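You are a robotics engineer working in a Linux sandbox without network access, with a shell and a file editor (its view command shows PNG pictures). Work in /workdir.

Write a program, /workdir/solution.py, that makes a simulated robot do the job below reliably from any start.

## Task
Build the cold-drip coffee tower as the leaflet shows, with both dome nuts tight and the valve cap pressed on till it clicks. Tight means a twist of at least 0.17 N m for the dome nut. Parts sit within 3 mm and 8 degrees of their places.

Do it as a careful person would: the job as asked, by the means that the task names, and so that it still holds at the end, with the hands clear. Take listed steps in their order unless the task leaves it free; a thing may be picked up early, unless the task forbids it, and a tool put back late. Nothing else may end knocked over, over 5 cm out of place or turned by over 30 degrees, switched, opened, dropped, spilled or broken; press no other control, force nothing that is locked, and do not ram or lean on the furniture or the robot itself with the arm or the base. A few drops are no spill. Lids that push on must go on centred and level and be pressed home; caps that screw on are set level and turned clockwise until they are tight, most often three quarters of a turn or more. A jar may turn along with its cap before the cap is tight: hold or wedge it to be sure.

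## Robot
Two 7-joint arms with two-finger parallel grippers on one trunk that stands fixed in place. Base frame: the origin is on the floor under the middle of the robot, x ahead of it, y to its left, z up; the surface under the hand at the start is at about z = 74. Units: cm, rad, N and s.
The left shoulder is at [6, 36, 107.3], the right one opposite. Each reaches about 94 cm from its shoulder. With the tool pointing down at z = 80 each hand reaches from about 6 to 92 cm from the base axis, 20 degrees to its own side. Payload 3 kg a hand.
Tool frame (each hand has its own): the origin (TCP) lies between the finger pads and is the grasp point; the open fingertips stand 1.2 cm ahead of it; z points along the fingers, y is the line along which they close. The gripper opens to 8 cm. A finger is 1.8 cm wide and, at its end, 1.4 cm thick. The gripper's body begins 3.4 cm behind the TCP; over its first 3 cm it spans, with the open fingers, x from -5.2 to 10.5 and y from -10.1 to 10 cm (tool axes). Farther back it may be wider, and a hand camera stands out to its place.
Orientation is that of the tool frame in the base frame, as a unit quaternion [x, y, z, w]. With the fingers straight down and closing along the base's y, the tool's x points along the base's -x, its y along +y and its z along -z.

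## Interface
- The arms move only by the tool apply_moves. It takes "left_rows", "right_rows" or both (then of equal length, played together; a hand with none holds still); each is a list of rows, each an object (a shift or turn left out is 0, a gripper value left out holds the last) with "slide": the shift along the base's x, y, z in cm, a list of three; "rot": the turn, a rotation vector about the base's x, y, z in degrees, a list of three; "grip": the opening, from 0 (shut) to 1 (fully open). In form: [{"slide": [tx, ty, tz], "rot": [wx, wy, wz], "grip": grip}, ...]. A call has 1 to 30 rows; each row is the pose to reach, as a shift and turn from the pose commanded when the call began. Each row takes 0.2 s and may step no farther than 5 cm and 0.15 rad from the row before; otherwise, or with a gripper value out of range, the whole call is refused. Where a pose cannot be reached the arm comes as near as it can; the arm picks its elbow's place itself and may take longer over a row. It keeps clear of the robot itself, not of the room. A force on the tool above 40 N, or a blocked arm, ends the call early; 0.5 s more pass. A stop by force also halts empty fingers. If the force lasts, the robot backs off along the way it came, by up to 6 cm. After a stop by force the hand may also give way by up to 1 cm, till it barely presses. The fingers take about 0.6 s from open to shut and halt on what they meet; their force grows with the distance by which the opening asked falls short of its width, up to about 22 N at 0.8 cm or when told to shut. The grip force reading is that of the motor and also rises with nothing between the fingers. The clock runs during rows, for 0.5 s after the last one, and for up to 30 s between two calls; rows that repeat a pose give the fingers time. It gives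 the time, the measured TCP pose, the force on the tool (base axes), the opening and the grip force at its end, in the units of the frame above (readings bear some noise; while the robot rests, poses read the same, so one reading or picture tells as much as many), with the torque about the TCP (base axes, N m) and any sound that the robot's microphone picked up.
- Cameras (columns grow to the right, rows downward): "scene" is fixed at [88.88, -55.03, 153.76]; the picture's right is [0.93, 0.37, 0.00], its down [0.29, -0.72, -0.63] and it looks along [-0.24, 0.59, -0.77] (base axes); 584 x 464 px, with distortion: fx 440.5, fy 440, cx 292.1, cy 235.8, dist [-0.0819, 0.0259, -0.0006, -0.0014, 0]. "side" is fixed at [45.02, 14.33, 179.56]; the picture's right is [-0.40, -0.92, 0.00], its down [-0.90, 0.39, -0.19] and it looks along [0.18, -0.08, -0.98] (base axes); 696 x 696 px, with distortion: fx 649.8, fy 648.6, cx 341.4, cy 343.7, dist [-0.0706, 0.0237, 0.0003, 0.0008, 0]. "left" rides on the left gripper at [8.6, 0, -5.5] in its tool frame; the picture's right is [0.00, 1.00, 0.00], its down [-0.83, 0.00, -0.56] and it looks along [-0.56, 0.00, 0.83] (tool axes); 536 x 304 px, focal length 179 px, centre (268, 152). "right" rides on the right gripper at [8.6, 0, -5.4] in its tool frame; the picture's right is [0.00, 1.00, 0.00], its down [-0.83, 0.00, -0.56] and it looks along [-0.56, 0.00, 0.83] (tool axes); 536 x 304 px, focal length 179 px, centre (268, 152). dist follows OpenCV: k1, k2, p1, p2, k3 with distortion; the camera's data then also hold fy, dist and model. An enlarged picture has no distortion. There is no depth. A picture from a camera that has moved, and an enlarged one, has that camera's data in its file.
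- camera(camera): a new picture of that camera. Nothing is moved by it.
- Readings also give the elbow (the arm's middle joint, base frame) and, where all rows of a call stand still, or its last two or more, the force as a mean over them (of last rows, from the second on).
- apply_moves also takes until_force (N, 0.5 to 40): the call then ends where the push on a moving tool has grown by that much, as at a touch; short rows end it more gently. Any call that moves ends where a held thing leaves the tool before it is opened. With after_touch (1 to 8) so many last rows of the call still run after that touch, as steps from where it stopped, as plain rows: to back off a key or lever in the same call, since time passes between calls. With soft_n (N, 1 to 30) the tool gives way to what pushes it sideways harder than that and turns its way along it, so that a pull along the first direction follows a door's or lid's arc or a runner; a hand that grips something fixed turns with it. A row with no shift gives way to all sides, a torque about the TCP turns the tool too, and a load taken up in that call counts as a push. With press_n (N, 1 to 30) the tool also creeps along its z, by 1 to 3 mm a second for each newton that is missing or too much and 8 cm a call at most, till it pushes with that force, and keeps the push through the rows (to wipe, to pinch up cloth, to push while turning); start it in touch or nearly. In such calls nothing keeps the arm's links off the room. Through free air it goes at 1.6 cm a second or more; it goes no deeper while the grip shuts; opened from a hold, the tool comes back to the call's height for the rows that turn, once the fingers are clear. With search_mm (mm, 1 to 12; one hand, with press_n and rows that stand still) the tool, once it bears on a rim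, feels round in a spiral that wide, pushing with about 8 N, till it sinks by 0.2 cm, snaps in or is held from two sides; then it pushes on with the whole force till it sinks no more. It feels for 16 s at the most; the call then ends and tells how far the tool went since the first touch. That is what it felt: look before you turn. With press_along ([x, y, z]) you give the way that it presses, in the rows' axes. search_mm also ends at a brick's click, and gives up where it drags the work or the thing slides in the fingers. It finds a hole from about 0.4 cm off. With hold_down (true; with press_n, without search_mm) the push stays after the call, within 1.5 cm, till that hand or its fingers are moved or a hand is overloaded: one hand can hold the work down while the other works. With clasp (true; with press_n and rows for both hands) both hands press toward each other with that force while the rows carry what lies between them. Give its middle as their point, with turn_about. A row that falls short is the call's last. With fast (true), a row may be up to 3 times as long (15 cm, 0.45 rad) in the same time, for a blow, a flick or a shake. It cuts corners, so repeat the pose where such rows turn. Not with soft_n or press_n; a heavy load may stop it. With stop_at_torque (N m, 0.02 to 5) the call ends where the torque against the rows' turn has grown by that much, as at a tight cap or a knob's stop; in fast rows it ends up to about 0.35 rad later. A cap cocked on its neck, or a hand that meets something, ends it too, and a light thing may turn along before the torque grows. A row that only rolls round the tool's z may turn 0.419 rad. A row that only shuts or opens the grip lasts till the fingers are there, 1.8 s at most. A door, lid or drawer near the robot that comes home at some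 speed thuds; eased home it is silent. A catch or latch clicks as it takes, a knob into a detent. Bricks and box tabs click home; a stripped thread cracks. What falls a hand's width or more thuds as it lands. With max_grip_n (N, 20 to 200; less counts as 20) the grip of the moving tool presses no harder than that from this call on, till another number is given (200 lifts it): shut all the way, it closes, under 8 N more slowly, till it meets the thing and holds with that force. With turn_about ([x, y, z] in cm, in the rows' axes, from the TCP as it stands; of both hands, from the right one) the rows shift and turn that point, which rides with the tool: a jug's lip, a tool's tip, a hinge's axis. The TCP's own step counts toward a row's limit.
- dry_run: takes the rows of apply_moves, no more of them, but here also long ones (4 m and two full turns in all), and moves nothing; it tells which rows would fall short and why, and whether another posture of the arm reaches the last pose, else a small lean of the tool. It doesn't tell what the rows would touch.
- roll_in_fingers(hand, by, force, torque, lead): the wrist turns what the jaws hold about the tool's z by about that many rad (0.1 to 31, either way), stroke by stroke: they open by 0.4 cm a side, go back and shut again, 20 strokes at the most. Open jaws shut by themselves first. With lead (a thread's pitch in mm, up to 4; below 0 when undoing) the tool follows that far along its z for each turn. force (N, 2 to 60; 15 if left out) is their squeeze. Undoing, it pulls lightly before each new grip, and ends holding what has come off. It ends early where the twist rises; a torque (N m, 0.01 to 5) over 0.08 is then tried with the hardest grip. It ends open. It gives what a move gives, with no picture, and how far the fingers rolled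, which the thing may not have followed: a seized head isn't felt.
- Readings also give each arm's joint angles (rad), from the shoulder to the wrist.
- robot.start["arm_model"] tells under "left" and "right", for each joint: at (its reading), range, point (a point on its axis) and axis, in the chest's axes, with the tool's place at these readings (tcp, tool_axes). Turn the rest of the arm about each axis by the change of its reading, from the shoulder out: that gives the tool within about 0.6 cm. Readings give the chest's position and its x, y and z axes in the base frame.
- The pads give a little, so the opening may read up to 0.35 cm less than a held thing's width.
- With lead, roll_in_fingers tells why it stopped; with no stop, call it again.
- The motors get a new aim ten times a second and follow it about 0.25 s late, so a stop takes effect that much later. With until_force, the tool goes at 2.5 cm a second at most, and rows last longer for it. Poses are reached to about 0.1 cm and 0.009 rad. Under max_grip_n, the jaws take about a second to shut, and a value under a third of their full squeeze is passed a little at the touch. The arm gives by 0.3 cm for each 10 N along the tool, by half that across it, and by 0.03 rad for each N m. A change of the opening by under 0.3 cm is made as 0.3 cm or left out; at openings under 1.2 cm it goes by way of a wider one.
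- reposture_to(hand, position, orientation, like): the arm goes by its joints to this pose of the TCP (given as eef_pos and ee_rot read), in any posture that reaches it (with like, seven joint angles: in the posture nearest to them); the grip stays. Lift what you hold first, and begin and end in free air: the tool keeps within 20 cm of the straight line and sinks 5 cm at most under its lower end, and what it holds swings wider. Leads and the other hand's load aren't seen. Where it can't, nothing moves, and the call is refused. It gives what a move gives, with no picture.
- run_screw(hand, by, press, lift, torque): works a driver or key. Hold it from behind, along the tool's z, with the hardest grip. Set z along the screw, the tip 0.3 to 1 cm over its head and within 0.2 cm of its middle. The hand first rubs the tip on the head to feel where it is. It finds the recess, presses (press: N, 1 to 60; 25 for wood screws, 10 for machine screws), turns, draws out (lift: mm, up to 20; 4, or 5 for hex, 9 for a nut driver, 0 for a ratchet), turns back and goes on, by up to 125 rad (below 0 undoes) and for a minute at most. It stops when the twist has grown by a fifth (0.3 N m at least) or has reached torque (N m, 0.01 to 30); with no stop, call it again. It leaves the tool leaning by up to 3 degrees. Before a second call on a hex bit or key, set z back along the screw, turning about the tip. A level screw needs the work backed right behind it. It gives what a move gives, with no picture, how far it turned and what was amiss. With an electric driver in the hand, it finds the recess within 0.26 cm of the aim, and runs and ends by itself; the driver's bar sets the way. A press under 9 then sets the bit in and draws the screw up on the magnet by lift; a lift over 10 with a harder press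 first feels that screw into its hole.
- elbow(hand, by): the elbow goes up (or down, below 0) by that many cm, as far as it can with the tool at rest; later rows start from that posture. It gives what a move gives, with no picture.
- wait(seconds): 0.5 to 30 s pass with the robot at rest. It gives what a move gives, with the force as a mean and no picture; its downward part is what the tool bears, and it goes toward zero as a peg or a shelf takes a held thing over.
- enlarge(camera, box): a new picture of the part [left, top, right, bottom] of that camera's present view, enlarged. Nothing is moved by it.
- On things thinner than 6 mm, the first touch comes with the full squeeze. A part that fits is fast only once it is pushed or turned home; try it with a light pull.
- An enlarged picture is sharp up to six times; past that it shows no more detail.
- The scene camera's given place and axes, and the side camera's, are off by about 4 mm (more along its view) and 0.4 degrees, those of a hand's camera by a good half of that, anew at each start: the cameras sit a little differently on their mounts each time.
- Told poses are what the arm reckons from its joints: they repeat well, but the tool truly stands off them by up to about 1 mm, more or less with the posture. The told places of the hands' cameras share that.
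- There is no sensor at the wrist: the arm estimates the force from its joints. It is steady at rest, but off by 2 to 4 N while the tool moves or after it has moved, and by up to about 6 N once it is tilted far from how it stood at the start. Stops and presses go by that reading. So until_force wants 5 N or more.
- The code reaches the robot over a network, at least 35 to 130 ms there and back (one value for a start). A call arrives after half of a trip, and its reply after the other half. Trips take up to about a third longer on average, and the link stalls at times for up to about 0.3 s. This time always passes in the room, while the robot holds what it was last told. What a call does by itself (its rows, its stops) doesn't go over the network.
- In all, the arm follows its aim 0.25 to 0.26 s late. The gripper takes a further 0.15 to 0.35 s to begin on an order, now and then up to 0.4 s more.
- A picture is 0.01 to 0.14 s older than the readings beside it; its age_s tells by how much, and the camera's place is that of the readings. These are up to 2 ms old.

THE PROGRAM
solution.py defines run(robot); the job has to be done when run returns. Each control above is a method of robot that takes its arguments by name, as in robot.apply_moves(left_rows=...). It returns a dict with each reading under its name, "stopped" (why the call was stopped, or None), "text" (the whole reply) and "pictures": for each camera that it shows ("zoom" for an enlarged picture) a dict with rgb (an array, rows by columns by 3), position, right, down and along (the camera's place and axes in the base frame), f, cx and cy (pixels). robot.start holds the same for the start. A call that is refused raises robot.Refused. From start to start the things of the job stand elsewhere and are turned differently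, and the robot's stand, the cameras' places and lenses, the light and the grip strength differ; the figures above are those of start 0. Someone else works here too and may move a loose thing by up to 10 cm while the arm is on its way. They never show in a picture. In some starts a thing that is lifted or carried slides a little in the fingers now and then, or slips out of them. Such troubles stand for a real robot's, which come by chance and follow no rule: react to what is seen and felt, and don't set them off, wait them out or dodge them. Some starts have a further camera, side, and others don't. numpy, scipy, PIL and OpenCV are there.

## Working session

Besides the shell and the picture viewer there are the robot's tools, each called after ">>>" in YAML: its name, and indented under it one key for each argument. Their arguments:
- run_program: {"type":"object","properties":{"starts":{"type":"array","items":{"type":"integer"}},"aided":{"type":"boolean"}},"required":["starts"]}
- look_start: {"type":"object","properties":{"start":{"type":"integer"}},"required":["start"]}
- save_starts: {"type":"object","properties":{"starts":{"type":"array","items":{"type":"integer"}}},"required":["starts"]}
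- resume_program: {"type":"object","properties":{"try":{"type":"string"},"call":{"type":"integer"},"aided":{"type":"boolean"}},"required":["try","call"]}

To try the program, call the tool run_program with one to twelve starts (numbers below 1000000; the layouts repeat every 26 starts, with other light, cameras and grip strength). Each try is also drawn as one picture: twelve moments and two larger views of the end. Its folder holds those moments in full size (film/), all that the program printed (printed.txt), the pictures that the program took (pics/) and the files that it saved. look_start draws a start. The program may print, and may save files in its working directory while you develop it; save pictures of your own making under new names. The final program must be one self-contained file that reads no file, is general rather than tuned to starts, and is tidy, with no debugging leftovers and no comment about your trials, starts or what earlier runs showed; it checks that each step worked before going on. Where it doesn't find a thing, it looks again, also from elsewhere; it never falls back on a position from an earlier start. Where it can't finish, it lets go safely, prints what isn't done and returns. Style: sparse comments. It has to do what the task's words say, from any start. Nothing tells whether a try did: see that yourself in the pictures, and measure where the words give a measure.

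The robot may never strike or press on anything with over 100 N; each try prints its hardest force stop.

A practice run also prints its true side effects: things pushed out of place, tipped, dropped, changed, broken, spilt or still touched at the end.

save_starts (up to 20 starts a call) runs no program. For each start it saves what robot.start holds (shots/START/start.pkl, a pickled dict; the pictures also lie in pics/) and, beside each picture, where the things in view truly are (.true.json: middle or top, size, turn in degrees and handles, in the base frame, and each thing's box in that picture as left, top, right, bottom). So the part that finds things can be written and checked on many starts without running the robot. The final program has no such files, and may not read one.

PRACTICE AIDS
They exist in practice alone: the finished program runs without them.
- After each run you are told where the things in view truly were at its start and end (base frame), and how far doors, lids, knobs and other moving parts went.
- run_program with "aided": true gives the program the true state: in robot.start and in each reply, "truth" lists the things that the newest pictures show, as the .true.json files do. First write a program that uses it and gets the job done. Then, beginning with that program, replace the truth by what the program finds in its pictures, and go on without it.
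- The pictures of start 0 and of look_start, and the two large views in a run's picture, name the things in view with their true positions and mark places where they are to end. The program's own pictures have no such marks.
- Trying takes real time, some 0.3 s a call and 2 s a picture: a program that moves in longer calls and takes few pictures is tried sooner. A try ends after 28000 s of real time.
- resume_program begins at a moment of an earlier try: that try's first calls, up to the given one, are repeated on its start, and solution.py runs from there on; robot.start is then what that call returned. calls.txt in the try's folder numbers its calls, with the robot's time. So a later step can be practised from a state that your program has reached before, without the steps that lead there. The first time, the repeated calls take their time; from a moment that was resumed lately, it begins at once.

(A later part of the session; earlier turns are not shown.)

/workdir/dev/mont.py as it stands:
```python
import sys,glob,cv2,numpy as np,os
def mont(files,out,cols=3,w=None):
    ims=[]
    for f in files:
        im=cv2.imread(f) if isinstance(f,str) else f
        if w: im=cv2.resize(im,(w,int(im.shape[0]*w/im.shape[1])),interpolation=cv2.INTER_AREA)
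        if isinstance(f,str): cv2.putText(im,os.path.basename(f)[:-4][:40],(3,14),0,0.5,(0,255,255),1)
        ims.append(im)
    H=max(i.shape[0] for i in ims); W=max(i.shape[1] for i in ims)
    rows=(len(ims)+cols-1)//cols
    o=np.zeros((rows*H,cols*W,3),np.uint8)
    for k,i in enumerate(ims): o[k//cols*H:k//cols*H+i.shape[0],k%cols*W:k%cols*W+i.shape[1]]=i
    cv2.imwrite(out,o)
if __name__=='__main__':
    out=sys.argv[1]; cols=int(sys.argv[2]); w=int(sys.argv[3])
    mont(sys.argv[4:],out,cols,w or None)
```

>>> run_program:
  starts: [0,2,4,5,7,8,9]
  aided: true

```text
start 0: the program ran to its end; ended at 50 s after 72 calls; force stops 0; side effects: none; picture: runs/016_start0/film.png
truly, at the start (base frame, cm): tower base middle [70.5, -0.6, 76.1], turned 21.0 degrees; lower post middle [77.8, -12.9, 81.8], turned -91.0 degrees; upper post middle [77.6, -22.1, 81.1], turned -91.0 degrees; tower shelf middle [57.0, -25.2, 76.0], turned -97.0 degrees; lower post middle [77.7, -17.5, 81.8], turned -91.0 degrees; upper post middle [77.5, -26.7, 81.1], turned -91.0 degrees; tower shelf middle [65.9, -26.3, 76.0], turned -97.0 degrees; coffee flask middle [47.3, 14.9, 77.9], turned 23.0 degrees; flask funnel middle [57.4, 24.4, 74.8], turned 174.0 degrees; brew glass middle [89.7, 31.2, 78.2], turned 161.0 degrees; water tank middle [60.9, 38.9, 78.8], turned 109.0 degrees; filter disc middle [53.1, -8.9, 76.2], turned -58.0 degrees; drip sieve middle [69.2, 12.7, 74.7], turned 142.0 degrees; valve needle middle [77.4, -31.4, 79.8], turned -91.0 degrees; tank lid middle [76.4, 40.6, 74.8], turned 73.0 degrees; dome nut middle [45.7, 6.3, 74.9], turned -2.0 degrees
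truly, at the end (base frame, cm): tower base middle [70.5, -0.6, 76.1], turned 21.0 degrees; lower post middle [77.8, -12.9, 81.8], turned -91.0 degrees; upper post middle [77.6, -22.1, 81.1], turned -91.0 degrees; tower shelf middle [57.0, -25.2, 76.0], turned -97.0 degrees; lower post middle [77.7, -17.5, 81.8], turned -91.0 degrees; upper post middle [77.5, -26.7, 81.1], turned -91.0 degrees; tower shelf middle [65.9, -26.3, 76.0], turned -97.0 degrees; coffee flask middle [47.3, 14.9, 77.9], turned 23.0 degrees; flask funnel middle [57.4, 24.4, 74.8], turned 174.0 degrees; brew glass middle [89.7, 31.2, 78.2], turned 161.0 degrees; water tank middle [60.9, 38.9, 78.8], turned 109.0 degrees; filter disc middle [53.1, -8.9, 76.2], turned -58.0 degrees; drip sieve middle [69.2, 12.7, 74.7], turned 142.0 degrees; valve needle middle [77.4, -31.4, 79.8], turned -91.0 degrees; tank lid middle [76.4, 40.6, 74.8], turned 73.0 degrees; dome nut middle [45.7, 6.3, 74.9], turned -2.0 degrees
.97, 111.93]
left_ee_rot: [0.001, 1.0, -0.001, -0.001]
left_wrist_force: [0.5, 1.3, -1.3]
left_torque: [-0.13, 0.08, -0.08]
left_gripper_width: 7.99
left_finger_force: 0.0
left_joint angles: [0.07, -0.532, -0.284, 2.449, -0.15, 1.213, -0.124]
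left_elbow: [-3.01, 38.9, 138.52]
right_eef_pos: [50.07, -34.99, 109.98]
right_ee_rot: [-0.001, 1.0, -0.002, 0.003]
right_wrist_force: [1.3, -0.7, -0.5]
right_torque: [-0.01, 0.0, -0.03]
right_gripper_width: 7.99
right_finger_force: 0.0
right_joint angles: [0.017, -0.347, 0.005, 2.367, -0.002, 1.119, 0.023]
right_elbow: [3.02, -36.0, 139.8]
chest position: [0.01, -0.01, 107.3]
chest axes: [[1.0, -0.0001, -0.0001], [0.0001, 1.0, 0.0], [0.0001, 0.0, 1.0]] 0.7256176471710205

start 2: the program ran to its end; ended at 48 s after 72 calls; force stops 0; side effects: none; picture: runs/016_start2/film.png
truly, at the start (base frame, cm): tower base middle [68.0, -3.4, 76.1], turned 8.0 degrees; lower post middle [74.7, -19.5, 81.8], turned -97.0 degrees; upper post middle [73.6, -28.6, 81.1], turned -97.0 degrees; tower shelf middle [48.9, -28.2, 76.0], turned -76.0 degrees; lower post middle [74.1, -24.0, 81.8], turned -97.0 degrees; upper post middle [73.0, -33.1, 81.1], turned -97.0 degrees; tower shelf middle [59.5, -27.3, 76.0], turned -82.0 degrees; coffee flask middle [58.9, 21.9, 77.9], turned -152.0 degrees; flask funnel middle [56.7, 9.0, 74.8], turned -153.0 degrees; brew glass middle [71.0, 36.0, 78.2], turned -16.0 degrees; water tank middle [44.1, 16.4, 78.8], turned 52.0 degrees; filter disc middle [42.5, -13.3, 76.2], turned -153.0 degrees; drip sieve middle [49.9, 26.3, 74.7], turned 80.0 degrees; valve needle middle [72.3, -37.8, 79.8], turned -97.0 degrees; tank lid middle [46.2, 0.5, 74.8], turned -66.0 degrees; dome nut middle [53.4, -13.0, 74.9], turned 112.0 degrees
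truly, at the end (base frame, cm): tower base middle [68.0, -3.4, 76.1], turned 8.0 degrees; lower post middle [74.7, -19.5, 81.8], turned -97.0 degrees; upper post middle [73.6, -28.6, 81.1], turned -97.0 degrees; tower shelf middle [48.9, -28.2, 76.0], turned -76.0 degrees; lower post middle [74.1, -24.0, 81.8], turned -97.0 degrees; upper post middle [73.0, -33.1, 81.1], turned -97.0 degrees; tower shelf middle [59.5, -27.3, 76.0], turned -82.0 degrees; coffee flask middle [58.9, 21.9, 77.9], turned -152.0 degrees; flask funnel middle [56.7, 9.0, 74.8], turned -153.0 degrees; brew glass middle [71.0, 36.0, 78.2], turned -16.0 degrees; water tank middle [44.1, 16.4, 78.8], turned 52.0 degrees; filter disc middle [42.5, -13.3, 76.2], turned -153.0 degrees; drip sieve middle [49.9, 26.3, 74.7], turned 80.0 degrees; valve needle middle [72.3, -37.8, 79.8], turned -97.0 degrees; tank lid middle [46.2, 0.5, 74.8], turned -66.0 degrees; dome nut middle [53.4, -13.0, 74.9], turned 112.0 degrees
11.94]
left_ee_rot: [-0.002, 1.0, 0.004, 0.001]
left_wrist_force: [-0.6, -0.4, -0.2]
left_torque: [0.04, -0.15, -0.08]
left_gripper_width: 8.02
left_finger_force: 0.0
left_joint angles: [0.059, -0.538, -0.274, 2.456, -0.155, 1.21, -0.119]
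left_elbow: [-3.2, 38.78, 138.51]
right_eef_pos: [49.98, -35.09, 110.0]
right_ee_rot: [0.001, 1.0, 0.002, 0.001]
right_wrist_force: [0.8, -2.5, -1.1]
right_torque: [0.18, 0.19, 0.05]
right_gripper_width: 8.02
right_finger_force: 0.1
right_joint angles: [0.017, -0.349, 0.002, 2.367, 0.005, 1.122, 0.019]
right_elbow: [2.91, -35.99, 139.79]
chest position: [0.0, -0.02, 107.31]
chest axes: [[1.0, -0.0001, 0.0001], [0.0001, 1.0, 0.0001], [-0.0001, -0.0001, 1.0]] 0.550304651260376

start 4: the program ran to its end; ended at 47 s after 72 calls; force stops 0; side effects: none; picture: runs/016_start4/film.png
truly, at the start (base frame, cm): tower base middle [63.6, -1.6, 76.1], turned -90.0 degrees; lower post middle [72.6, -15.9, 81.8], turned -83.0 degrees; upper post middle [73.8, -25.1, 81.1], turned -83.0 degrees; tower shelf middle [52.6, -23.5, 76.0], turned -95.0 degrees; lower post middle [73.2, -20.5, 81.8], turned -83.0 degrees; upper post middle [74.4, -29.6, 81.1], turned -83.0 degrees; tower shelf middle [61.6, -24.3, 76.0], turned -95.0 degrees; coffee flask middle [42.1, 14.0, 77.9], turned -54.0 degrees; flask funnel middle [60.8, 29.9, 74.8], turned 71.0 degrees; brew glass middle [79.9, 28.1, 78.2], turned -130.0 degrees; water tank middle [74.5, 2.0, 78.8], turned -141.0 degrees; filter disc middle [50.2, -3.4, 76.2], turned -53.0 degrees; drip sieve middle [52.3, 25.5, 74.7], turned 169.0 degrees; valve needle middle [75.0, -34.3, 79.8], turned -83.0 degrees; tank lid middle [51.9, 7.5, 74.8], turned 29.0 degrees; dome nut middle [44.6, -20.7, 74.9], turned -128.0 degrees
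truly, at the end (base frame, cm): tower base middle [63.6, -1.6, 76.1], turned -90.0 degrees; lower post middle [72.6, -15.9, 81.8], turned -83.0 degrees; upper post middle [73.8, -25.1, 81.1], turned -83.0 degrees; tower shelf middle [52.6, -23.5, 76.0], turned -95.0 degrees; lower post middle [73.2, -20.5, 81.8], turned -83.0 degrees; upper post middle [74.4, -29.6, 81.1], turned -83.0 degrees; tower shelf middle [61.6, -24.3, 76.0], turned -95.0 degrees; coffee flask middle [42.1, 14.0, 77.9], turned -54.0 degrees; flask funnel middle [60.8, 29.9, 74.8], turned 71.0 degrees; brew glass middle [79.9, 28.1, 78.2], turned -130.0 degrees; water tank middle [74.5, 2.0, 78.8], turned -141.0 degrees; filter disc middle [50.2, -3.4, 76.2], turned -53.0 degrees; drip sieve middle [52.3, 25.5, 74.7], turned 169.0 degrees; valve needle middle [75.0, -34.3, 79.8], turned -83.0 degrees; tank lid middle [51.9, 7.5, 74.8], turned 29.0 degrees; dome nut middle [44.6, -20.7, 74.9], turned -128.0 degrees
 45.96, 111.99]
left_ee_rot: [0.003, 1.0, -0.001, 0.002]
left_wrist_force: [0.7, 1.4, -0.4]
left_torque: [-0.2, -0.01, 0.06]
left_gripper_width: 7.99
left_finger_force: 0.0
left_joint angles: [0.065, -0.539, -0.281, 2.454, -0.148, 1.21, -0.131]
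left_elbow: [-3.2, 38.9, 138.49]
right_eef_pos: [49.98, -35.01, 109.95]
right_ee_rot: [0.001, 1.0, -0.001, 0.002]
right_wrist_force: [-0.8, -0.9, -0.5]
right_torque: [0.0, -0.05, 0.08]
right_gripper_width: 7.99
right_finger_force: 0.1
right_joint angles: [0.014, -0.351, 0.009, 2.368, 0.002, 1.119, 0.023]
right_elbow: [2.9, -35.99, 139.79]
chest position: [-0.0, -0.0, 107.29]
chest axes: [[1.0, -0.0001, -0.0001], [0.0001, 1.0, 0.0], [0.0001, 0.0, 1.0]] 0.5886127948760986

start 5: the program ran to its end; ended at 47 s after 72 calls; force stops 0; side effects: none; picture: runs/016_start5/film.png
truly, at the start (base frame, cm): tower base middle [64.6, -0.7, 76.1], turned -92.0 degrees; lower post middle [74.4, -19.7, 81.8], turned -88.0 degrees; upper post middle [74.7, -28.9, 81.1], turned -88.0 degrees; tower shelf middle [48.2, -36.7, 75.6], turned -98.0 degrees; lower post middle [74.5, -24.3, 81.8], turned -88.0 degrees; upper post middle [74.8, -33.5, 81.1], turned -88.0 degrees; tower shelf middle [56.4, -29.6, 76.0], turned -95.0 degrees; coffee flask middle [47.9, 0.5, 77.9], turned 47.0 degrees; flask funnel middle [61.5, 35.1, 74.8], turned -74.0 degrees; brew glass middle [56.9, 24.9, 78.2], turned -19.0 degrees; water tank middle [77.8, -2.0, 78.8], turned -124.0 degrees; filter disc middle [49.5, -10.6, 76.2], turned -177.0 degrees; drip sieve middle [50.3, 11.7, 74.7], turned -8.0 degrees; valve needle middle [75.0, -38.2, 79.8], turned -88.0 degrees; tank lid middle [48.4, 20.2, 74.8], turned -77.0 degrees; dome nut middle [55.5, -6.8, 74.9], turned 57.0 degrees
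truly, at the end (base frame, cm): tower base middle [64.6, -0.7, 76.1], turned -92.0 degrees; lower post middle [74.4, -19.7, 81.8], turned -88.0 degrees; upper post middle [74.7, -28.9, 81.1], turned -88.0 degrees; tower shelf middle [48.2, -36.7, 75.6], turned -98.0 degrees; lower post middle [74.5, -24.3, 81.8], turned -88.0 degrees; upper post middle [74.8, -33.5, 81.1], turned -88.0 degrees; tower shelf middle [56.4, -29.6, 76.0], turned -95.0 degrees; coffee flask middle [47.9, 0.5, 77.9], turned 47.0 degrees; flask funnel middle [61.5, 35.1, 74.8], turned -74.0 degrees; brew glass middle [56.9, 24.9, 78.2], turned -19.0 degrees; water tank middle [77.8, -2.0, 78.8], turned -124.0 degrees; filter disc middle [49.5, -10.6, 76.2], turned -177.0 degrees; drip sieve middle [50.3, 11.7, 74.7], turned -8.0 degrees; valve needle middle [75.0, -38.2, 79.8], turned -88.0 degrees; tank lid middle [48.4, 20.2, 74.8], turned -77.0 degrees; dome nut middle [55.5, -6.8, 74.9], turned 57.0 degrees
4, 46.01, 112.01]
left_ee_rot: [-0.001, 1.0, 0.003, 0.0]
left_wrist_force: [1.6, 1.2, 1.4]
left_torque: [-0.13, 0.25, -0.11]
left_gripper_width: 8.0
left_finger_force: 0.0
left_joint angles: [0.099, -0.539, -0.307, 2.449, -0.171, 1.213, -0.105]
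left_elbow: [-3.21, 39.4, 138.5]
right_eef_pos: [49.94, -35.03, 110.0]
right_ee_rot: [0.0, 1.0, -0.001, -0.001]
right_wrist_force: [-0.5, 0.4, 1.2]
right_torque: [0.12, -0.14, 0.03]
right_gripper_width: 8.0
right_finger_force: 0.0
right_joint angles: [0.016, -0.347, 0.007, 2.363, 0.0, 1.127, 0.021]
right_elbow: [3.0, -35.99, 139.79]
chest position: [0.0, -0.01, 107.3]
chest axes: [[1.0, -0.0001, 0.0001], [0.0001, 1.0, 0.0001], [-0.0001, -0.0001, 1.0]] 0.7036373615264893

start 7: the program ran to its end; ended at 48 s after 72 calls; force stops 0; side effects: none; picture: runs/016_start7/film.png
truly, at the start (base frame, cm): tower base middle [72.8, -4.4, 76.1], turned -88.0 degrees; lower post middle [82.4, -23.2, 81.8], turned -87.0 degrees; upper post middle [82.9, -32.4, 81.1], turned -87.0 degrees; tower shelf middle [59.4, -47.3, 74.6], turned 85.0 degrees; lower post middle [82.6, -27.8, 81.8], turned -87.0 degrees; upper post middle [83.1, -37.0, 81.1], turned -87.0 degrees; tower shelf middle [68.0, -30.7, 75.8], turned -88.0 degrees; coffee flask middle [68.6, 28.4, 77.9], turned -60.0 degrees; flask funnel middle [65.6, 16.7, 74.8], turned -2.0 degrees; brew glass middle [55.2, 26.6, 78.2], turned 172.0 degrees; water tank middle [86.3, -0.9, 78.8], turned -151.0 degrees; filter disc middle [60.7, -12.3, 76.2], turned 98.0 degrees; drip sieve middle [48.7, 17.1, 74.7], turned -54.0 degrees; valve needle middle [83.4, -41.7, 79.8], turned -87.0 degrees; tank lid middle [58.7, 8.3, 74.8], turned 90.0 degrees; dome nut middle [60.6, -0.1, 74.9], turned 49.0 degrees
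truly, at the end (base frame, cm): tower base middle [72.8, -4.4, 76.1], turned -88.0 degrees; lower post middle [82.4, -23.2, 81.8], turned -87.0 degrees; upper post middle [82.9, -32.4, 81.1], turned -87.0 degrees; tower shelf middle [59.4, -47.3, 74.6], turned 85.0 degrees; lower post middle [82.6, -27.8, 81.8], turned -87.0 degrees; upper post middle [83.1, -37.0, 81.1], turned -87.0 degrees; tower shelf middle [68.0, -30.7, 75.8], turned -88.0 degrees; coffee flask middle [68.6, 28.4, 77.9], turned -60.0 degrees; flask funnel middle [65.6, 16.7, 74.8], turned -2.0 degrees; brew glass middle [55.2, 26.6, 78.2], turned 172.0 degrees; water tank middle [86.3, -0.9, 78.8], turned -151.0 degrees; filter disc middle [60.7, -12.3, 76.2], turned 98.0 degrees; drip sieve middle [48.7, 17.1, 74.7], turned -54.0 degrees; valve needle middle [83.4, -41.7, 79.8], turned -87.0 degrees; tank lid middle [58.7, 8.3, 74.8], turned 90.0 degrees; dome nut middle [60.6, -0.1, 74.9], turned 49.0 degrees
4.02, 46.04, 111.93]
left_ee_rot: [0.004, 1.0, 0.003, 0.0]
left_wrist_force: [-0.3, 1.4, 1.0]
left_torque: [-0.17, 0.05, 0.01]
left_gripper_width: 8.0
left_finger_force: 0.0
left_joint angles: [0.517, -0.66, -0.649, 2.436, -0.403, 1.281, 0.091]
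left_elbow: [-3.79, 47.3, 136.31]
right_eef_pos: [50.03, -35.04, 110.09]
right_ee_rot: [-0.003, 1.0, 0.001, 0.003]
right_wrist_force: [-1.2, 0.2, -0.6]
right_torque: [-0.1, -0.1, -0.01]
right_gripper_width: 8.0
right_finger_force: 0.0
right_joint angles: [0.014, -0.349, 0.007, 2.365, 0.005, 1.121, 0.014]
right_elbow: [2.99, -36.0, 139.8]
chest position: [-0.01, 0.02, 107.29]
chest axes: [[1.0, -0.0002, 0.0], [0.0002, 1.0, -0.0001], [0.0, 0.0001, 1.0]] 0.5452752113342285

start 8: the program ran to its end; ended at 43 s after 72 calls; force stops 0; side effects: none; picture: runs/016_start8/film.png
truly, at the start (base frame, cm): tower base middle [75.2, -10.1, 76.1], turned -11.0 degrees; lower post middle [82.5, -24.7, 81.8], turned -86.0 degrees; upper post middle [83.1, -33.9, 81.1], turned -86.0 degrees; tower shelf middle [54.0, -39.2, 74.6], turned 89.0 degrees; lower post middle [82.8, -29.3, 81.8], turned -86.0 degrees; upper post middle [83.4, -38.5, 81.1], turned -86.0 degrees; tower shelf middle [71.3, -28.8, 76.0], turned -88.0 degrees; coffee flask middle [62.6, 12.9, 77.9], turned 86.0 degrees; flask funnel middle [66.2, 4.9, 74.8], turned 166.0 degrees; brew glass middle [92.9, 27.7, 78.2], turned 1.0 degrees; water tank middle [78.5, 4.2, 78.8], turned -95.0 degrees; filter disc middle [57.3, -0.3, 76.2], turned -12.0 degrees; drip sieve middle [69.2, 24.7, 74.7], turned -155.0 degrees; valve needle middle [83.7, -43.2, 79.8], turned -86.0 degrees; tank lid middle [53.3, 11.8, 74.8], turned 120.0 degrees; dome nut middle [67.8, -40.1, 74.9], turned 178.0 degrees
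truly, at the end (base frame, cm): tower base middle [75.2, -10.1, 76.1], turned -11.0 degrees; lower post middle [82.5, -24.7, 81.8], turned -86.0 degrees; upper post middle [83.1, -33.9, 81.1], turned -86.0 degrees; tower shelf middle [54.0, -39.2, 74.6], turned 89.0 degrees; lower post middle [82.8, -29.3, 81.8], turned -86.0 degrees; upper post middle [83.4, -38.5, 81.1], turned -86.0 degrees; tower shelf middle [71.3, -28.8, 76.0], turned -88.0 degrees; coffee flask middle [62.6, 12.9, 77.9], turned 86.0 degrees; flask funnel middle [66.2, 4.9, 74.8], turned 166.0 degrees; brew glass middle [92.9, 27.7, 78.2], turned 1.0 degrees; water tank middle [78.5, 4.2, 78.8], turned -95.0 degrees; filter disc middle [57.3, -0.3, 76.2], turned -12.0 degrees; drip sieve middle [69.2, 24.7, 74.7], turned -155.0 degrees; valve needle middle [83.7, -43.2, 79.8], turned -86.0 degrees; tank lid middle [53.3, 11.8, 74.8], turned 120.0 degrees; dome nut middle [67.8, -40.1, 74.9], turned 178.0 degrees
.01, 112.01]
left_ee_rot: [0.002, 1.0, 0.002, -0.001]
left_wrist_force: [-0.2, -0.2, 0.3]
left_torque: [-0.06, -0.06, -0.12]
left_gripper_width: 8.02
left_finger_force: 0.1
left_joint angles: [0.374, -0.602, -0.536, 2.44, -0.314, 1.253, 0.017]
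left_elbow: [-3.7, 44.29, 137.29]
right_eef_pos: [49.98, -35.04, 110.01]
right_ee_rot: [0.002, 1.0, 0.001, 0.001]
right_wrist_force: [2.3, -0.8, -2.0]
right_torque: [0.05, 0.23, 0.02]
right_gripper_width: 8.02
right_finger_force: 0.0
right_joint angles: [-0.003, -0.349, 0.023, 2.365, 0.01, 1.122, 0.016]
right_elbow: [2.99, -35.81, 139.81]
chest position: [-0.02, -0.0, 107.29]
chest axes: [[1.0, -0.0001, 0.0001], [0.0001, 1.0, 0.0], [-0.0001, 0.0, 1.0]] 0.5697355270385742

start 9: the program ran to its end; ended at 45 s after 72 calls; force stops 0; side effects: none; picture: runs/016_start9/film.png
truly, at the start (base frame, cm): tower base middle [62.5, 2.0, 76.1], turned 85.0 degrees; lower post middle [74.7, -17.3, 81.8], turned -99.0 degrees; upper post middle [73.3, -26.4, 81.1], turned -99.0 degrees; tower shelf middle [50.7, -26.1, 76.0], turned -92.0 degrees; lower post middle [74.0, -21.8, 81.8], turned -99.0 degrees; upper post middle [72.6, -30.9, 81.1], turned -99.0 degrees; tower shelf middle [59.7, -26.5, 76.0], turned -92.0 degrees; coffee flask middle [58.7, 22.1, 77.9], turned -144.0 degrees; flask funnel middle [51.0, -1.5, 74.8], turned -169.0 degrees; brew glass middle [87.6, 20.5, 78.2], turned 27.0 degrees; water tank middle [75.6, -6.1, 78.8], turned 45.0 degrees; filter disc middle [50.2, 27.4, 76.2], turned -166.0 degrees; drip sieve middle [45.4, 9.3, 74.7], turned 47.0 degrees; valve needle middle [71.9, -35.6, 79.8], turned -99.0 degrees; tank lid middle [43.5, 18.5, 74.8], turned 67.0 degrees; dome nut middle [58.2, -13.1, 74.9], turned -117.0 degrees
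truly, at the end (base frame, cm): tower base middle [62.5, 2.0, 76.1], turned 85.0 degrees; lower post middle [74.7, -17.3, 81.8], turned -99.0 degrees; upper post middle [73.3, -26.4, 81.1], turned -99.0 degrees; tower shelf middle [50.7, -26.1, 76.0], turned -92.0 degrees; lower post middle [74.0, -21.8, 81.8], turned -99.0 degrees; upper post middle [72.6, -30.9, 81.1], turned -99.0 degrees; tower shelf middle [59.7, -26.5, 76.0], turned -92.0 degrees; coffee flask middle [58.7, 22.1, 77.9], turned -144.0 degrees; flask funnel middle [51.0, -1.5, 74.8], turned -169.0 degrees; brew glass middle [87.6, 20.5, 78.2], turned 27.0 degrees; water tank middle [75.6, -6.1, 78.8], turned 45.0 degrees; filter disc middle [50.2, 27.4, 76.2], turned -166.0 degrees; drip sieve middle [45.4, 9.3, 74.7], turned 47.0 degrees; valve needle middle [71.9, -35.6, 79.8], turned -99.0 degrees; tank lid middle [43.5, 18.5, 74.8], turned 67.0 degrees; dome nut middle [58.2, -13.1, 74.9], turned -117.0 degrees
.99]
left_ee_rot: [0.005, 1.0, 0.001, -0.004]
left_wrist_force: [1.3, 1.3, -0.3]
left_torque: [-0.22, -0.05, -0.06]
left_gripper_width: 8.0
left_finger_force: 0.0
left_joint angles: [0.098, -0.532, -0.305, 2.443, -0.168, 1.223, -0.119]
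left_elbow: [-3.0, 39.4, 138.51]
right_eef_pos: [50.02, -34.99, 109.97]
right_ee_rot: [-0.001, 1.0, -0.001, -0.001]
right_wrist_force: [0.6, 1.8, -0.4]
right_torque: [-0.13, -0.01, 0.0]
right_gripper_width: 8.0
right_finger_force: 0.1
right_joint angles: [0.026, -0.346, -0.002, 2.363, -0.003, 1.126, 0.023]
right_elbow: [3.09, -36.1, 139.8]
chest position: [0.01, -0.01, 107.32]
chest axes: [[1.0, -0.0001, -0.0001], [0.0001, 1.0, 0.0001], [0.0001, -0.0001, 1.0]] 0.6144194602966309
```

>>> run_program:
  starts: [11,12,13,14,17,18,19]
  aided: true

```text
start 11: the program ran to its end; ended at 49 s after 72 calls; force stops 0; side effects: none; picture: runs/017_start11/film.png
truly, at the start (base frame, cm): tower base middle [64.5, 6.2, 76.1], turned 45.0 degrees; lower post middle [75.4, -9.0, 81.8], turned -97.0 degrees; upper post middle [74.2, -18.1, 81.1], turned -97.0 degrees; tower shelf middle [52.9, -16.0, 76.0], turned -81.0 degrees; lower post middle [74.8, -13.6, 81.8], turned -97.0 degrees; upper post middle [73.7, -22.7, 81.1], turned -97.0 degrees; tower shelf middle [39.5, -32.0, 74.6], turned -119.0 degrees; coffee flask middle [59.8, 38.3, 77.9], turned 164.0 degrees; flask funnel middle [51.1, 38.1, 74.8], turned 6.0 degrees; brew glass middle [40.1, 38.6, 78.2], turned 176.0 degrees; water tank middle [77.2, 24.6, 78.8], turned 90.0 degrees; filter disc middle [42.0, 27.5, 76.2], turned -102.0 degrees; drip sieve middle [79.3, 40.4, 74.7], turned 50.0 degrees; valve needle middle [73.1, -27.4, 79.8], turned -97.0 degrees; tank lid middle [57.0, 29.0, 74.8], turned -93.0 degrees; dome nut middle [60.9, -25.5, 74.9], turned 111.0 degrees
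truly, at the end (base frame, cm): tower base middle [64.5, 6.2, 76.1], turned 45.0 degrees; lower post middle [75.4, -9.0, 81.8], turned -97.0 degrees; upper post middle [74.2, -18.1, 81.1], turned -97.0 degrees; tower shelf middle [52.9, -16.0, 76.0], turned -81.0 degrees; lower post middle [74.8, -13.6, 81.8], turned -97.0 degrees; upper post middle [73.7, -22.7, 81.1], turned -97.0 degrees; tower shelf middle [39.5, -32.0, 74.6], turned -119.0 degrees; coffee flask middle [59.8, 38.3, 77.9], turned 164.0 degrees; flask funnel middle [51.1, 38.1, 74.8], turned 6.0 degrees; brew glass middle [40.1, 38.6, 78.2], turned 176.0 degrees; water tank middle [77.2, 24.6, 78.8], turned 90.0 degrees; filter disc middle [42.0, 27.5, 76.2], turned -102.0 degrees; drip sieve middle [79.3, 40.4, 74.7], turned 50.0 degrees; valve needle middle [73.1, -27.4, 79.8], turned -97.0 degrees; tank lid middle [57.0, 29.0, 74.8], turned -93.0 degrees; dome nut middle [60.9, -25.5, 74.9], turned 111.0 degrees
ef_pos: [44.05, 45.99, 111.94]
left_ee_rot: [-0.002, 1.0, 0.0, 0.001]
left_wrist_force: [0.0, -0.8, -0.5]
left_torque: [0.25, 0.04, -0.27]
left_gripper_width: 7.99
left_finger_force: 0.1
left_joint angles: [0.028, -0.529, -0.248, 2.45, -0.131, 1.208, -0.138]
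left_elbow: [-3.0, 38.29, 138.58]
right_eef_pos: [50.07, -34.98, 110.0]
right_ee_rot: [-0.002, 1.0, -0.002, -0.001]
right_wrist_force: [0.0, -0.3, -0.9]
right_torque: [0.17, -0.15, 0.04]
right_gripper_width: 7.99
right_finger_force: 0.0
right_joint angles: [0.014, -0.344, 0.01, 2.36, 0.0, 1.127, 0.019]
right_elbow: [3.09, -36.0, 139.79]
chest position: [-0.01, -0.01, 107.29]
chest axes: [[1.0, 0.0, 0.0], [0.0, 1.0, 0.0], [0.0, 0.0, 1.0]] 0.7336299419403076

start 12: the program ran to its end; ended at 50 s after 72 calls; force stops 0; side effects: none; picture: runs/017_start12/film.png
truly, at the start (base frame, cm): tower base middle [68.3, 1.7, 76.1], turned -93.0 degrees; lower post middle [76.0, -12.8, 81.8], turned -84.0 degrees; upper post middle [77.0, -21.9, 81.1], turned -84.0 degrees; tower shelf middle [52.4, -32.6, 74.6], turned -34.0 degrees; lower post middle [76.5, -17.3, 81.8], turned -84.0 degrees; upper post middle [77.5, -26.5, 81.1], turned -84.0 degrees; tower shelf middle [66.3, -22.6, 76.0], turned -81.0 degrees; coffee flask middle [61.6, 36.7, 77.9], turned 4.0 degrees; flask funnel middle [51.0, 30.0, 74.8], turned 133.0 degrees; brew glass middle [86.8, 36.0, 78.2], turned -42.0 degrees; water tank middle [88.8, 21.2, 76.8], turned 89.0 degrees; filter disc middle [58.4, 21.6, 76.2], turned 97.0 degrees; drip sieve middle [81.8, 4.1, 74.7], turned 0.0 degrees; valve needle middle [78.0, -31.2, 79.8], turned -84.0 degrees; tank lid middle [66.0, 20.5, 74.8], turned 11.0 degrees; dome nut middle [59.3, 1.6, 74.9], turned 86.0 degrees
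truly, at the end (base frame, cm): tower base middle [68.3, 1.7, 76.1], turned -93.0 degrees; lower post middle [76.0, -12.8, 81.8], turned -84.0 degrees; upper post middle [77.0, -21.9, 81.1], turned -84.0 degrees; tower shelf middle [52.4, -32.6, 74.6], turned -34.0 degrees; lower post middle [76.5, -17.3, 81.8], turned -84.0 degrees; upper post middle [77.5, -26.5, 81.1], turned -84.0 degrees; tower shelf middle [66.3, -22.6, 76.0], turned -81.0 degrees; coffee flask middle [61.6, 36.7, 77.9], turned 4.0 degrees; flask funnel middle [51.0, 30.0, 74.8], turned 133.0 degrees; brew glass middle [86.8, 36.0, 78.2], turned -42.0 degrees; water tank middle [88.8, 21.2, 76.8], turned 89.0 degrees; filter disc middle [58.4, 21.6, 76.2], turned 97.0 degrees; drip sieve middle [81.8, 4.1, 74.7], turned 0.0 degrees; valve needle middle [78.0, -31.2, 79.8], turned -84.0 degrees; tank lid middle [66.0, 20.5, 74.8], turned 11.0 degrees; dome nut middle [59.3, 1.6, 74.9], turned 86.0 degrees
os: [44.03, 46.03, 111.93]
left_ee_rot: [-0.001, 1.0, -0.002, -0.002]
left_wrist_force: [-0.5, 0.7, -0.7]
left_torque: [-0.06, 0.14, 0.17]
left_gripper_width: 8.0
left_finger_force: 0.1
left_joint angles: [0.058, -0.529, -0.274, 2.449, -0.145, 1.213, -0.129]
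left_elbow: [-3.02, 38.7, 138.6]
right_eef_pos: [50.05, -35.01, 110.02]
right_ee_rot: [-0.001, 1.0, 0.0, 0.0]
right_wrist_force: [-1.5, -0.1, 0.5]
right_torque: [0.07, 0.01, -0.03]
right_gripper_width: 8.0
right_finger_force: 0.2
right_joint angles: [0.01, -0.346, 0.01, 2.361, 0.003, 1.126, 0.017]
right_elbow: [3.11, -35.9, 139.82]
chest position: [0.01, -0.01, 107.3]
chest axes: [[1.0, -0.0002, 0.0], [0.0002, 1.0, 0.0], [0.0, 0.0, 1.0]] 0.5912766456604004

start 13: the program ran to its end; ended at 50 s after 72 calls; force stops 0; side effects: none; picture: runs/017_start13/film.png
truly, at the start (base frame, cm): tower base middle [60.5, -15.1, 76.1], turned -90.0 degrees; lower post middle [78.6, -26.7, 81.8], turned -95.0 degrees; upper post middle [77.7, -35.9, 81.1], turned -95.0 degrees; tower shelf middle [56.1, -42.0, 75.8], turned -94.0 degrees; lower post middle [78.1, -31.3, 81.8], turned -95.0 degrees; upper post middle [77.3, -40.5, 81.1], turned -95.0 degrees; tower shelf middle [65.5, -36.6, 76.0], turned -93.0 degrees; coffee flask middle [48.0, 7.6, 77.9], turned -73.0 degrees; flask funnel middle [51.8, 16.5, 74.8], turned 58.0 degrees; brew glass middle [59.4, 2.9, 78.2], turned -149.0 degrees; water tank middle [80.9, -2.9, 78.8], turned -179.0 degrees; filter disc middle [46.2, -34.1, 76.2], turned 133.0 degrees; drip sieve middle [80.2, -15.1, 74.7], turned 13.0 degrees; valve needle middle [76.9, -45.1, 79.8], turned -95.0 degrees; tank lid middle [66.0, 19.9, 74.8], turned 14.0 degrees; dome nut middle [47.7, -47.8, 74.9], turned -67.0 degrees
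truly, at the end (base frame, cm): tower base middle [60.5, -15.1, 76.1], turned -90.0 degrees; lower post middle [78.6, -26.7, 81.8], turned -95.0 degrees; upper post middle [77.7, -35.9, 81.1], turned -95.0 degrees; tower shelf middle [56.1, -42.0, 75.8], turned -94.0 degrees; lower post middle [78.1, -31.3, 81.8], turned -95.0 degrees; upper post middle [77.3, -40.5, 81.1], turned -95.0 degrees; tower shelf middle [65.5, -36.6, 76.0], turned -93.0 degrees; coffee flask middle [48.0, 7.6, 77.9], turned -73.0 degrees; flask funnel middle [51.8, 16.5, 74.8], turned 58.0 degrees; brew glass middle [59.4, 2.9, 78.2], turned -149.0 degrees; water tank middle [80.9, -2.9, 78.8], turned -179.0 degrees; filter disc middle [46.2, -34.1, 76.2], turned 133.0 degrees; drip sieve middle [80.2, -15.1, 74.7], turned 13.0 degrees; valve needle middle [76.9, -45.1, 79.8], turned -95.0 degrees; tank lid middle [66.0, 19.9, 74.8], turned 14.0 degrees; dome nut middle [47.7, -47.8, 74.9], turned -67.0 degrees
, 45.98, 112.02]
left_ee_rot: [-0.002, 1.0, -0.001, 0.001]
left_wrist_force: [-0.4, -1.7, 1.2]
left_torque: [0.21, 0.14, -0.09]
left_gripper_width: 8.0
left_finger_force: 0.0
left_joint angles: [0.291, -0.583, -0.471, 2.447, -0.265, 1.236, -0.017]
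left_elbow: [-3.71, 42.79, 137.69]
right_eef_pos: [49.95, -35.01, 109.97]
right_ee_rot: [-0.001, 1.0, 0.0, 0.001]
right_wrist_force: [-0.5, 1.0, -1.5]
right_torque: [-0.01, -0.05, -0.07]
right_gripper_width: 8.0
right_finger_force: 0.1
right_joint angles: [0.003, -0.349, 0.017, 2.367, 0.007, 1.122, 0.016]
right_elbow: [2.89, -35.89, 139.79]
chest position: [-0.01, -0.01, 107.33]
chest axes: [[1.0, -0.0001, 0.0], [0.0001, 1.0, 0.0], [0.0, 0.0, 1.0]] 0.5102739334106445

start 14: the program ran to its end; ended at 50 s after 72 calls; force stops 0; side effects: none; picture: runs/017_start14/film.png
truly, at the start (base frame, cm): tower base middle [69.4, -4.9, 76.1], turned -89.0 degrees; lower post middle [78.6, -18.9, 81.8], turned -87.0 degrees; upper post middle [79.0, -28.1, 81.1], turned -87.0 degrees; tower shelf middle [50.6, -41.7, 74.6], turned 112.0 degrees; lower post middle [78.8, -23.5, 81.8], turned -87.0 degrees; upper post middle [79.2, -32.7, 81.1], turned -87.0 degrees; tower shelf middle [62.9, -38.1, 75.9], turned -85.0 degrees; coffee flask middle [65.4, 20.0, 77.9], turned 12.0 degrees; flask funnel middle [52.7, 27.2, 74.8], turned -164.0 degrees; brew glass middle [81.3, 3.7, 78.2], turned -5.0 degrees; water tank middle [48.6, 16.4, 78.8], turned 136.0 degrees; filter disc middle [59.7, 11.3, 76.2], turned 153.0 degrees; drip sieve middle [57.5, 3.6, 74.7], turned 4.0 degrees; valve needle middle [79.5, -37.4, 79.8], turned -87.0 degrees; tank lid middle [57.8, -14.3, 74.8], turned -125.0 degrees; dome nut middle [49.7, -8.0, 74.9], turned -91.0 degrees
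truly, at the end (base frame, cm): tower base middle [69.4, -4.9, 76.1], turned -89.0 degrees; lower post middle [78.6, -18.9, 81.8], turned -87.0 degrees; upper post middle [79.0, -28.1, 81.1], turned -87.0 degrees; tower shelf middle [50.6, -41.7, 74.6], turned 112.0 degrees; lower post middle [78.8, -23.5, 81.8], turned -87.0 degrees; upper post middle [79.2, -32.7, 81.1], turned -87.0 degrees; tower shelf middle [62.9, -38.1, 75.9], turned -85.0 degrees; coffee flask middle [65.4, 20.0, 77.9], turned 12.0 degrees; flask funnel middle [52.7, 27.2, 74.8], turned -164.0 degrees; brew glass middle [81.3, 3.7, 78.2], turned -5.0 degrees; water tank middle [48.6, 16.4, 78.8], turned 136.0 degrees; filter disc middle [59.7, 11.3, 76.2], turned 153.0 degrees; drip sieve middle [57.5, 3.6, 74.7], turned 4.0 degrees; valve needle middle [79.5, -37.4, 79.8], turned -87.0 degrees; tank lid middle [57.8, -14.3, 74.8], turned -125.0 degrees; dome nut middle [49.7, -8.0, 74.9], turned -91.0 degrees
5.94, 111.99]
left_ee_rot: [0.002, 1.0, 0.004, 0.001]
left_wrist_force: [0.1, 0.5, -0.6]
left_torque: [-0.02, -0.03, 0.04]
left_gripper_width: 8.01
left_finger_force: 0.1
left_joint angles: [0.051, -0.531, -0.264, 2.45, -0.148, 1.208, -0.129]
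left_elbow: [-3.0, 38.61, 138.6]
right_eef_pos: [49.95, -34.99, 110.01]
right_ee_rot: [0.002, 1.0, 0.001, 0.001]
right_wrist_force: [2.1, 0.3, -0.1]
right_torque: [-0.47, 0.46, -0.13]
right_gripper_width: 8.01
right_finger_force: 0.0
right_joint angles: [0.017, -0.349, 0.005, 2.367, 0.003, 1.122, 0.023]
right_elbow: [2.89, -36.01, 139.81]
chest position: [-0.01, -0.01, 107.28]
chest axes: [[1.0, -0.0001, 0.0001], [0.0001, 1.0, 0.0], [-0.0001, 0.0, 1.0]] 0.6239666938781738

start 17: the program ran to its end; ended at 41 s after 72 calls; force stops 0; side effects: none; picture: runs/017_start17/film.png
truly, at the start (base frame, cm): tower base middle [76.2, 6.5, 76.1], turned -95.0 degrees; lower post middle [80.3, -11.2, 81.8], turned -83.0 degrees; upper post middle [81.5, -20.3, 81.1], turned -83.0 degrees; tower shelf middle [59.2, -34.0, 74.6], turned -100.0 degrees; lower post middle [80.9, -15.7, 81.8], turned -83.0 degrees; upper post middle [82.1, -24.9, 81.1], turned -83.0 degrees; tower shelf middle [65.7, -15.2, 75.7], turned -175.0 degrees; coffee flask middle [70.8, 23.4, 77.9], turned -110.0 degrees; flask funnel middle [68.2, 37.8, 74.8], turned 98.0 degrees; brew glass middle [58.8, 25.0, 78.2], turned -152.0 degrees; water tank middle [94.5, 29.1, 76.9], turned 90.0 degrees; filter disc middle [64.0, 6.8, 76.2], turned -23.0 degrees; drip sieve middle [56.9, 37.2, 74.7], turned -136.0 degrees; valve needle middle [82.7, -29.5, 79.8], turned -83.0 degrees; tank lid middle [55.6, 11.4, 74.8], turned 10.0 degrees; dome nut middle [51.5, -11.0, 74.9], turned -112.0 degrees
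truly, at the end (base frame, cm): tower base middle [76.2, 6.5, 76.1], turned -95.0 degrees; lower post middle [80.3, -11.2, 81.8], turned -83.0 degrees; upper post middle [81.5, -20.3, 81.1], turned -83.0 degrees; tower shelf middle [59.2, -34.0, 74.6], turned -100.0 degrees; lower post middle [80.9, -15.7, 81.8], turned -83.0 degrees; upper post middle [82.1, -24.9, 81.1], turned -83.0 degrees; tower shelf middle [65.7, -15.2, 75.7], turned -175.0 degrees; coffee flask middle [70.8, 23.4, 77.9], turned -110.0 degrees; flask funnel middle [68.2, 37.8, 74.8], turned 98.0 degrees; brew glass middle [58.8, 25.0, 78.2], turned -152.0 degrees; water tank middle [94.5, 29.1, 76.9], turned 90.0 degrees; filter disc middle [64.0, 6.8, 76.2], turned -23.0 degrees; drip sieve middle [56.9, 37.2, 74.7], turned -136.0 degrees; valve needle middle [82.7, -29.5, 79.8], turned -83.0 degrees; tank lid middle [55.6, 11.4, 74.8], turned 10.0 degrees; dome nut middle [51.5, -11.0, 74.9], turned -112.0 degrees
pos: [44.03, 46.0, 111.99]
left_ee_rot: [0.002, 1.0, -0.002, 0.001]
left_wrist_force: [0.5, 0.5, 0.0]
left_torque: [-0.02, 0.04, 0.12]
left_gripper_width: 8.01
left_finger_force: 0.1
left_joint angles: [-0.047, -0.52, -0.185, 2.452, -0.094, 1.204, -0.178]
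left_elbow: [-2.79, 37.11, 138.69]
right_eef_pos: [50.05, -34.92, 110.02]
right_ee_rot: [-0.002, 1.0, 0.0, -0.002]
right_wrist_force: [0.0, -0.8, -1.0]
right_torque: [-0.03, 0.13, 0.04]
right_gripper_width: 8.01
right_finger_force: 0.1
right_joint angles: [0.017, -0.344, 0.007, 2.36, 0.002, 1.127, 0.019]
right_elbow: [3.11, -35.98, 139.81]
chest position: [-0.01, -0.01, 107.31]
chest axes: [[1.0, 0.0, 0.0], [0.0, 1.0, 0.0], [0.0, 0.0, 1.0]] 0.7078113555908203

start 18: the program ran to its end; ended at 47 s after 72 calls; force stops 0; side effects: none; picture: runs/017_start18/film.png
truly, at the start (base frame, cm): tower base middle [68.7, -8.7, 76.1], turned -89.0 degrees; lower post middle [80.7, -23.1, 81.8], turned -87.0 degrees; upper post middle [81.2, -32.3, 81.1], turned -87.0 degrees; tower shelf middle [53.1, -18.7, 74.6], turned -11.0 degrees; lower post middle [81.0, -27.7, 81.8], turned -87.0 degrees; upper post middle [81.5, -36.9, 81.1], turned -87.0 degrees; tower shelf middle [65.5, -34.9, 76.0], turned -87.0 degrees; coffee flask middle [53.5, 15.4, 77.9], turned -12.0 degrees; flask funnel middle [58.5, 27.8, 74.8], turned 173.0 degrees; brew glass middle [80.7, 8.2, 76.9], turned -5.0 degrees; water tank middle [89.9, 24.6, 78.8], turned -36.0 degrees; filter disc middle [48.0, -1.5, 76.2], turned 48.0 degrees; drip sieve middle [82.7, -10.7, 74.7], turned -46.0 degrees; valve needle middle [81.7, -41.6, 79.8], turned -87.0 degrees; tank lid middle [57.3, -4.8, 74.8], turned -104.0 degrees; dome nut middle [52.8, 6.0, 74.9], turned 34.0 degrees
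truly, at the end (base frame, cm): tower base middle [68.7, -8.7, 76.1], turned -89.0 degrees; lower post middle [80.7, -23.1, 81.8], turned -87.0 degrees; upper post middle [81.2, -32.3, 81.1], turned -87.0 degrees; tower shelf middle [53.1, -18.7, 74.6], turned -11.0 degrees; lower post middle [81.0, -27.7, 81.8], turned -87.0 degrees; upper post middle [81.5, -36.9, 81.1], turned -87.0 degrees; tower shelf middle [65.5, -34.9, 76.0], turned -87.0 degrees; coffee flask middle [53.5, 15.4, 77.9], turned -12.0 degrees; flask funnel middle [58.5, 27.8, 74.8], turned 173.0 degrees; brew glass middle [80.7, 8.2, 76.9], turned -5.0 degrees; water tank middle [89.9, 24.6, 78.8], turned -36.0 degrees; filter disc middle [48.0, -1.5, 76.2], turned 48.0 degrees; drip sieve middle [82.7, -10.7, 74.7], turned -46.0 degrees; valve needle middle [81.7, -41.6, 79.8], turned -87.0 degrees; tank lid middle [57.3, -4.8, 74.8], turned -104.0 degrees; dome nut middle [52.8, 6.0, 74.9], turned 34.0 degrees
ef_pos: [44.0, 45.87, 112.07]
left_ee_rot: [0.004, 1.0, -0.001, 0.001]
left_wrist_force: [-0.3, 0.1, 0.2]
left_torque: [0.25, -0.15, -0.06]
left_gripper_width: 8.0
left_finger_force: 0.1
left_joint angles: [0.295, -0.583, -0.471, 2.445, -0.265, 1.237, -0.026]
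left_elbow: [-3.69, 42.9, 137.71]
right_eef_pos: [50.02, -34.99, 110.03]
right_ee_rot: [0.001, 1.0, 0.0, 0.0]
right_wrist_force: [-1.8, 1.0, -1.7]
right_torque: [-0.24, -0.14, 0.0]
right_gripper_width: 8.0
right_finger_force: 0.1
right_joint angles: [0.021, -0.347, 0.002, 2.363, 0.0, 1.126, 0.024]
right_elbow: [3.0, -36.1, 139.81]
chest position: [0.01, -0.01, 107.3]
chest axes: [[1.0, -0.0001, 0.0], [0.0001, 1.0, 0.0], [0.0, 0.0, 1.0]] 0.5266721248626709

start 19: the program ran to its end; ended at 46 s after 72 calls; force stops 0; side effects: none; picture: runs/017_start19/film.png
truly, at the start (base frame, cm): tower base middle [73.9, -3.4, 76.1], turned -92.0 degrees; lower post middle [85.6, -17.4, 81.8], turned -96.0 degrees; upper post middle [84.6, -26.6, 81.1], turned -96.0 degrees; tower shelf middle [64.0, -28.2, 76.0], turned -59.0 degrees; lower post middle [85.1, -22.0, 81.8], turned -96.0 degrees; upper post middle [84.2, -31.1, 81.1], turned -96.0 degrees; tower shelf middle [71.7, -23.6, 76.0], turned -59.0 degrees; coffee flask middle [54.9, 26.3, 77.9], turned -172.0 degrees; flask funnel middle [61.9, -4.7, 74.8], turned 98.0 degrees; brew glass middle [62.5, 22.4, 76.5], turned -108.0 degrees; water tank middle [54.4, 13.8, 78.8], turned 100.0 degrees; filter disc middle [52.2, -16.2, 76.2], turned 150.0 degrees; drip sieve middle [53.1, 3.6, 74.7], turned -133.0 degrees; valve needle middle [83.7, -35.8, 79.8], turned -96.0 degrees; tank lid middle [84.9, 0.3, 74.8], turned 180.0 degrees; dome nut middle [52.1, -22.9, 74.9], turned -177.0 degrees
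truly, at the end (base frame, cm): tower base middle [73.9, -3.4, 76.1], turned -92.0 degrees; lower post middle [85.6, -17.4, 81.8], turned -96.0 degrees; upper post middle [84.6, -26.6, 81.1], turned -96.0 degrees; tower shelf middle [64.0, -28.2, 76.0], turned -59.0 degrees; lower post middle [85.1, -22.0, 81.8], turned -96.0 degrees; upper post middle [84.2, -31.1, 81.1], turned -96.0 degrees; tower shelf middle [71.7, -23.6, 76.0], turned -59.0 degrees; coffee flask middle [54.9, 26.3, 77.9], turned -172.0 degrees; flask funnel middle [61.9, -4.7, 74.8], turned 98.0 degrees; brew glass middle [62.5, 22.4, 76.5], turned -108.0 degrees; water tank middle [54.4, 13.8, 78.8], turned 100.0 degrees; filter disc middle [52.2, -16.2, 76.2], turned 150.0 degrees; drip sieve middle [53.1, 3.6, 74.7], turned -133.0 degrees; valve needle middle [83.7, -35.8, 79.8], turned -96.0 degrees; tank lid middle [84.9, 0.3, 74.8], turned 180.0 degrees; dome nut middle [52.1, -22.9, 74.9], turned -177.0 degrees
s: [43.99, 45.94, 111.97]
left_ee_rot: [0.001, 1.0, 0.002, -0.002]
left_wrist_force: [-1.9, 1.4, 2.5]
left_torque: [-0.07, -0.37, -0.18]
left_gripper_width: 8.02
left_finger_force: 0.0
left_joint angles: [0.279, -0.576, -0.459, 2.443, -0.262, 1.239, -0.026]
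left_elbow: [-3.6, 42.5, 137.82]
right_eef_pos: [49.98, -35.02, 110.02]
right_ee_rot: [0.001, 1.0, 0.002, 0.001]
right_wrist_force: [2.4, 0.2, 1.4]
right_torque: [0.12, 0.26, -0.18]
right_gripper_width: 8.02
right_finger_force: 0.1
right_joint angles: [0.012, -0.347, 0.009, 2.365, 0.007, 1.122, 0.019]
right_elbow: [3.0, -36.0, 139.8]
chest position: [-0.01, 0.0, 107.3]
chest axes: [[1.0, -0.0002, 0.0], [0.0002, 1.0, 0.0], [0.0, 0.0, 1.0]] 0.5466883182525635
```

```bash
cd /workdir
ls runs/004_start0/pics/*zoom.png | wc -l; ls runs/005_start3/pics/*zoom.png | wc -l; ls runs/003_start0/pics/*zoom.png | wc -l;  ls runs/006_start0/pics/*zoom.png | wc -l; python3 dev/mont.py v/a.png 5 380 $(ls runs/003_start0/pics/*zoom.png | head -35)
```

```text
16
16
19
14
```

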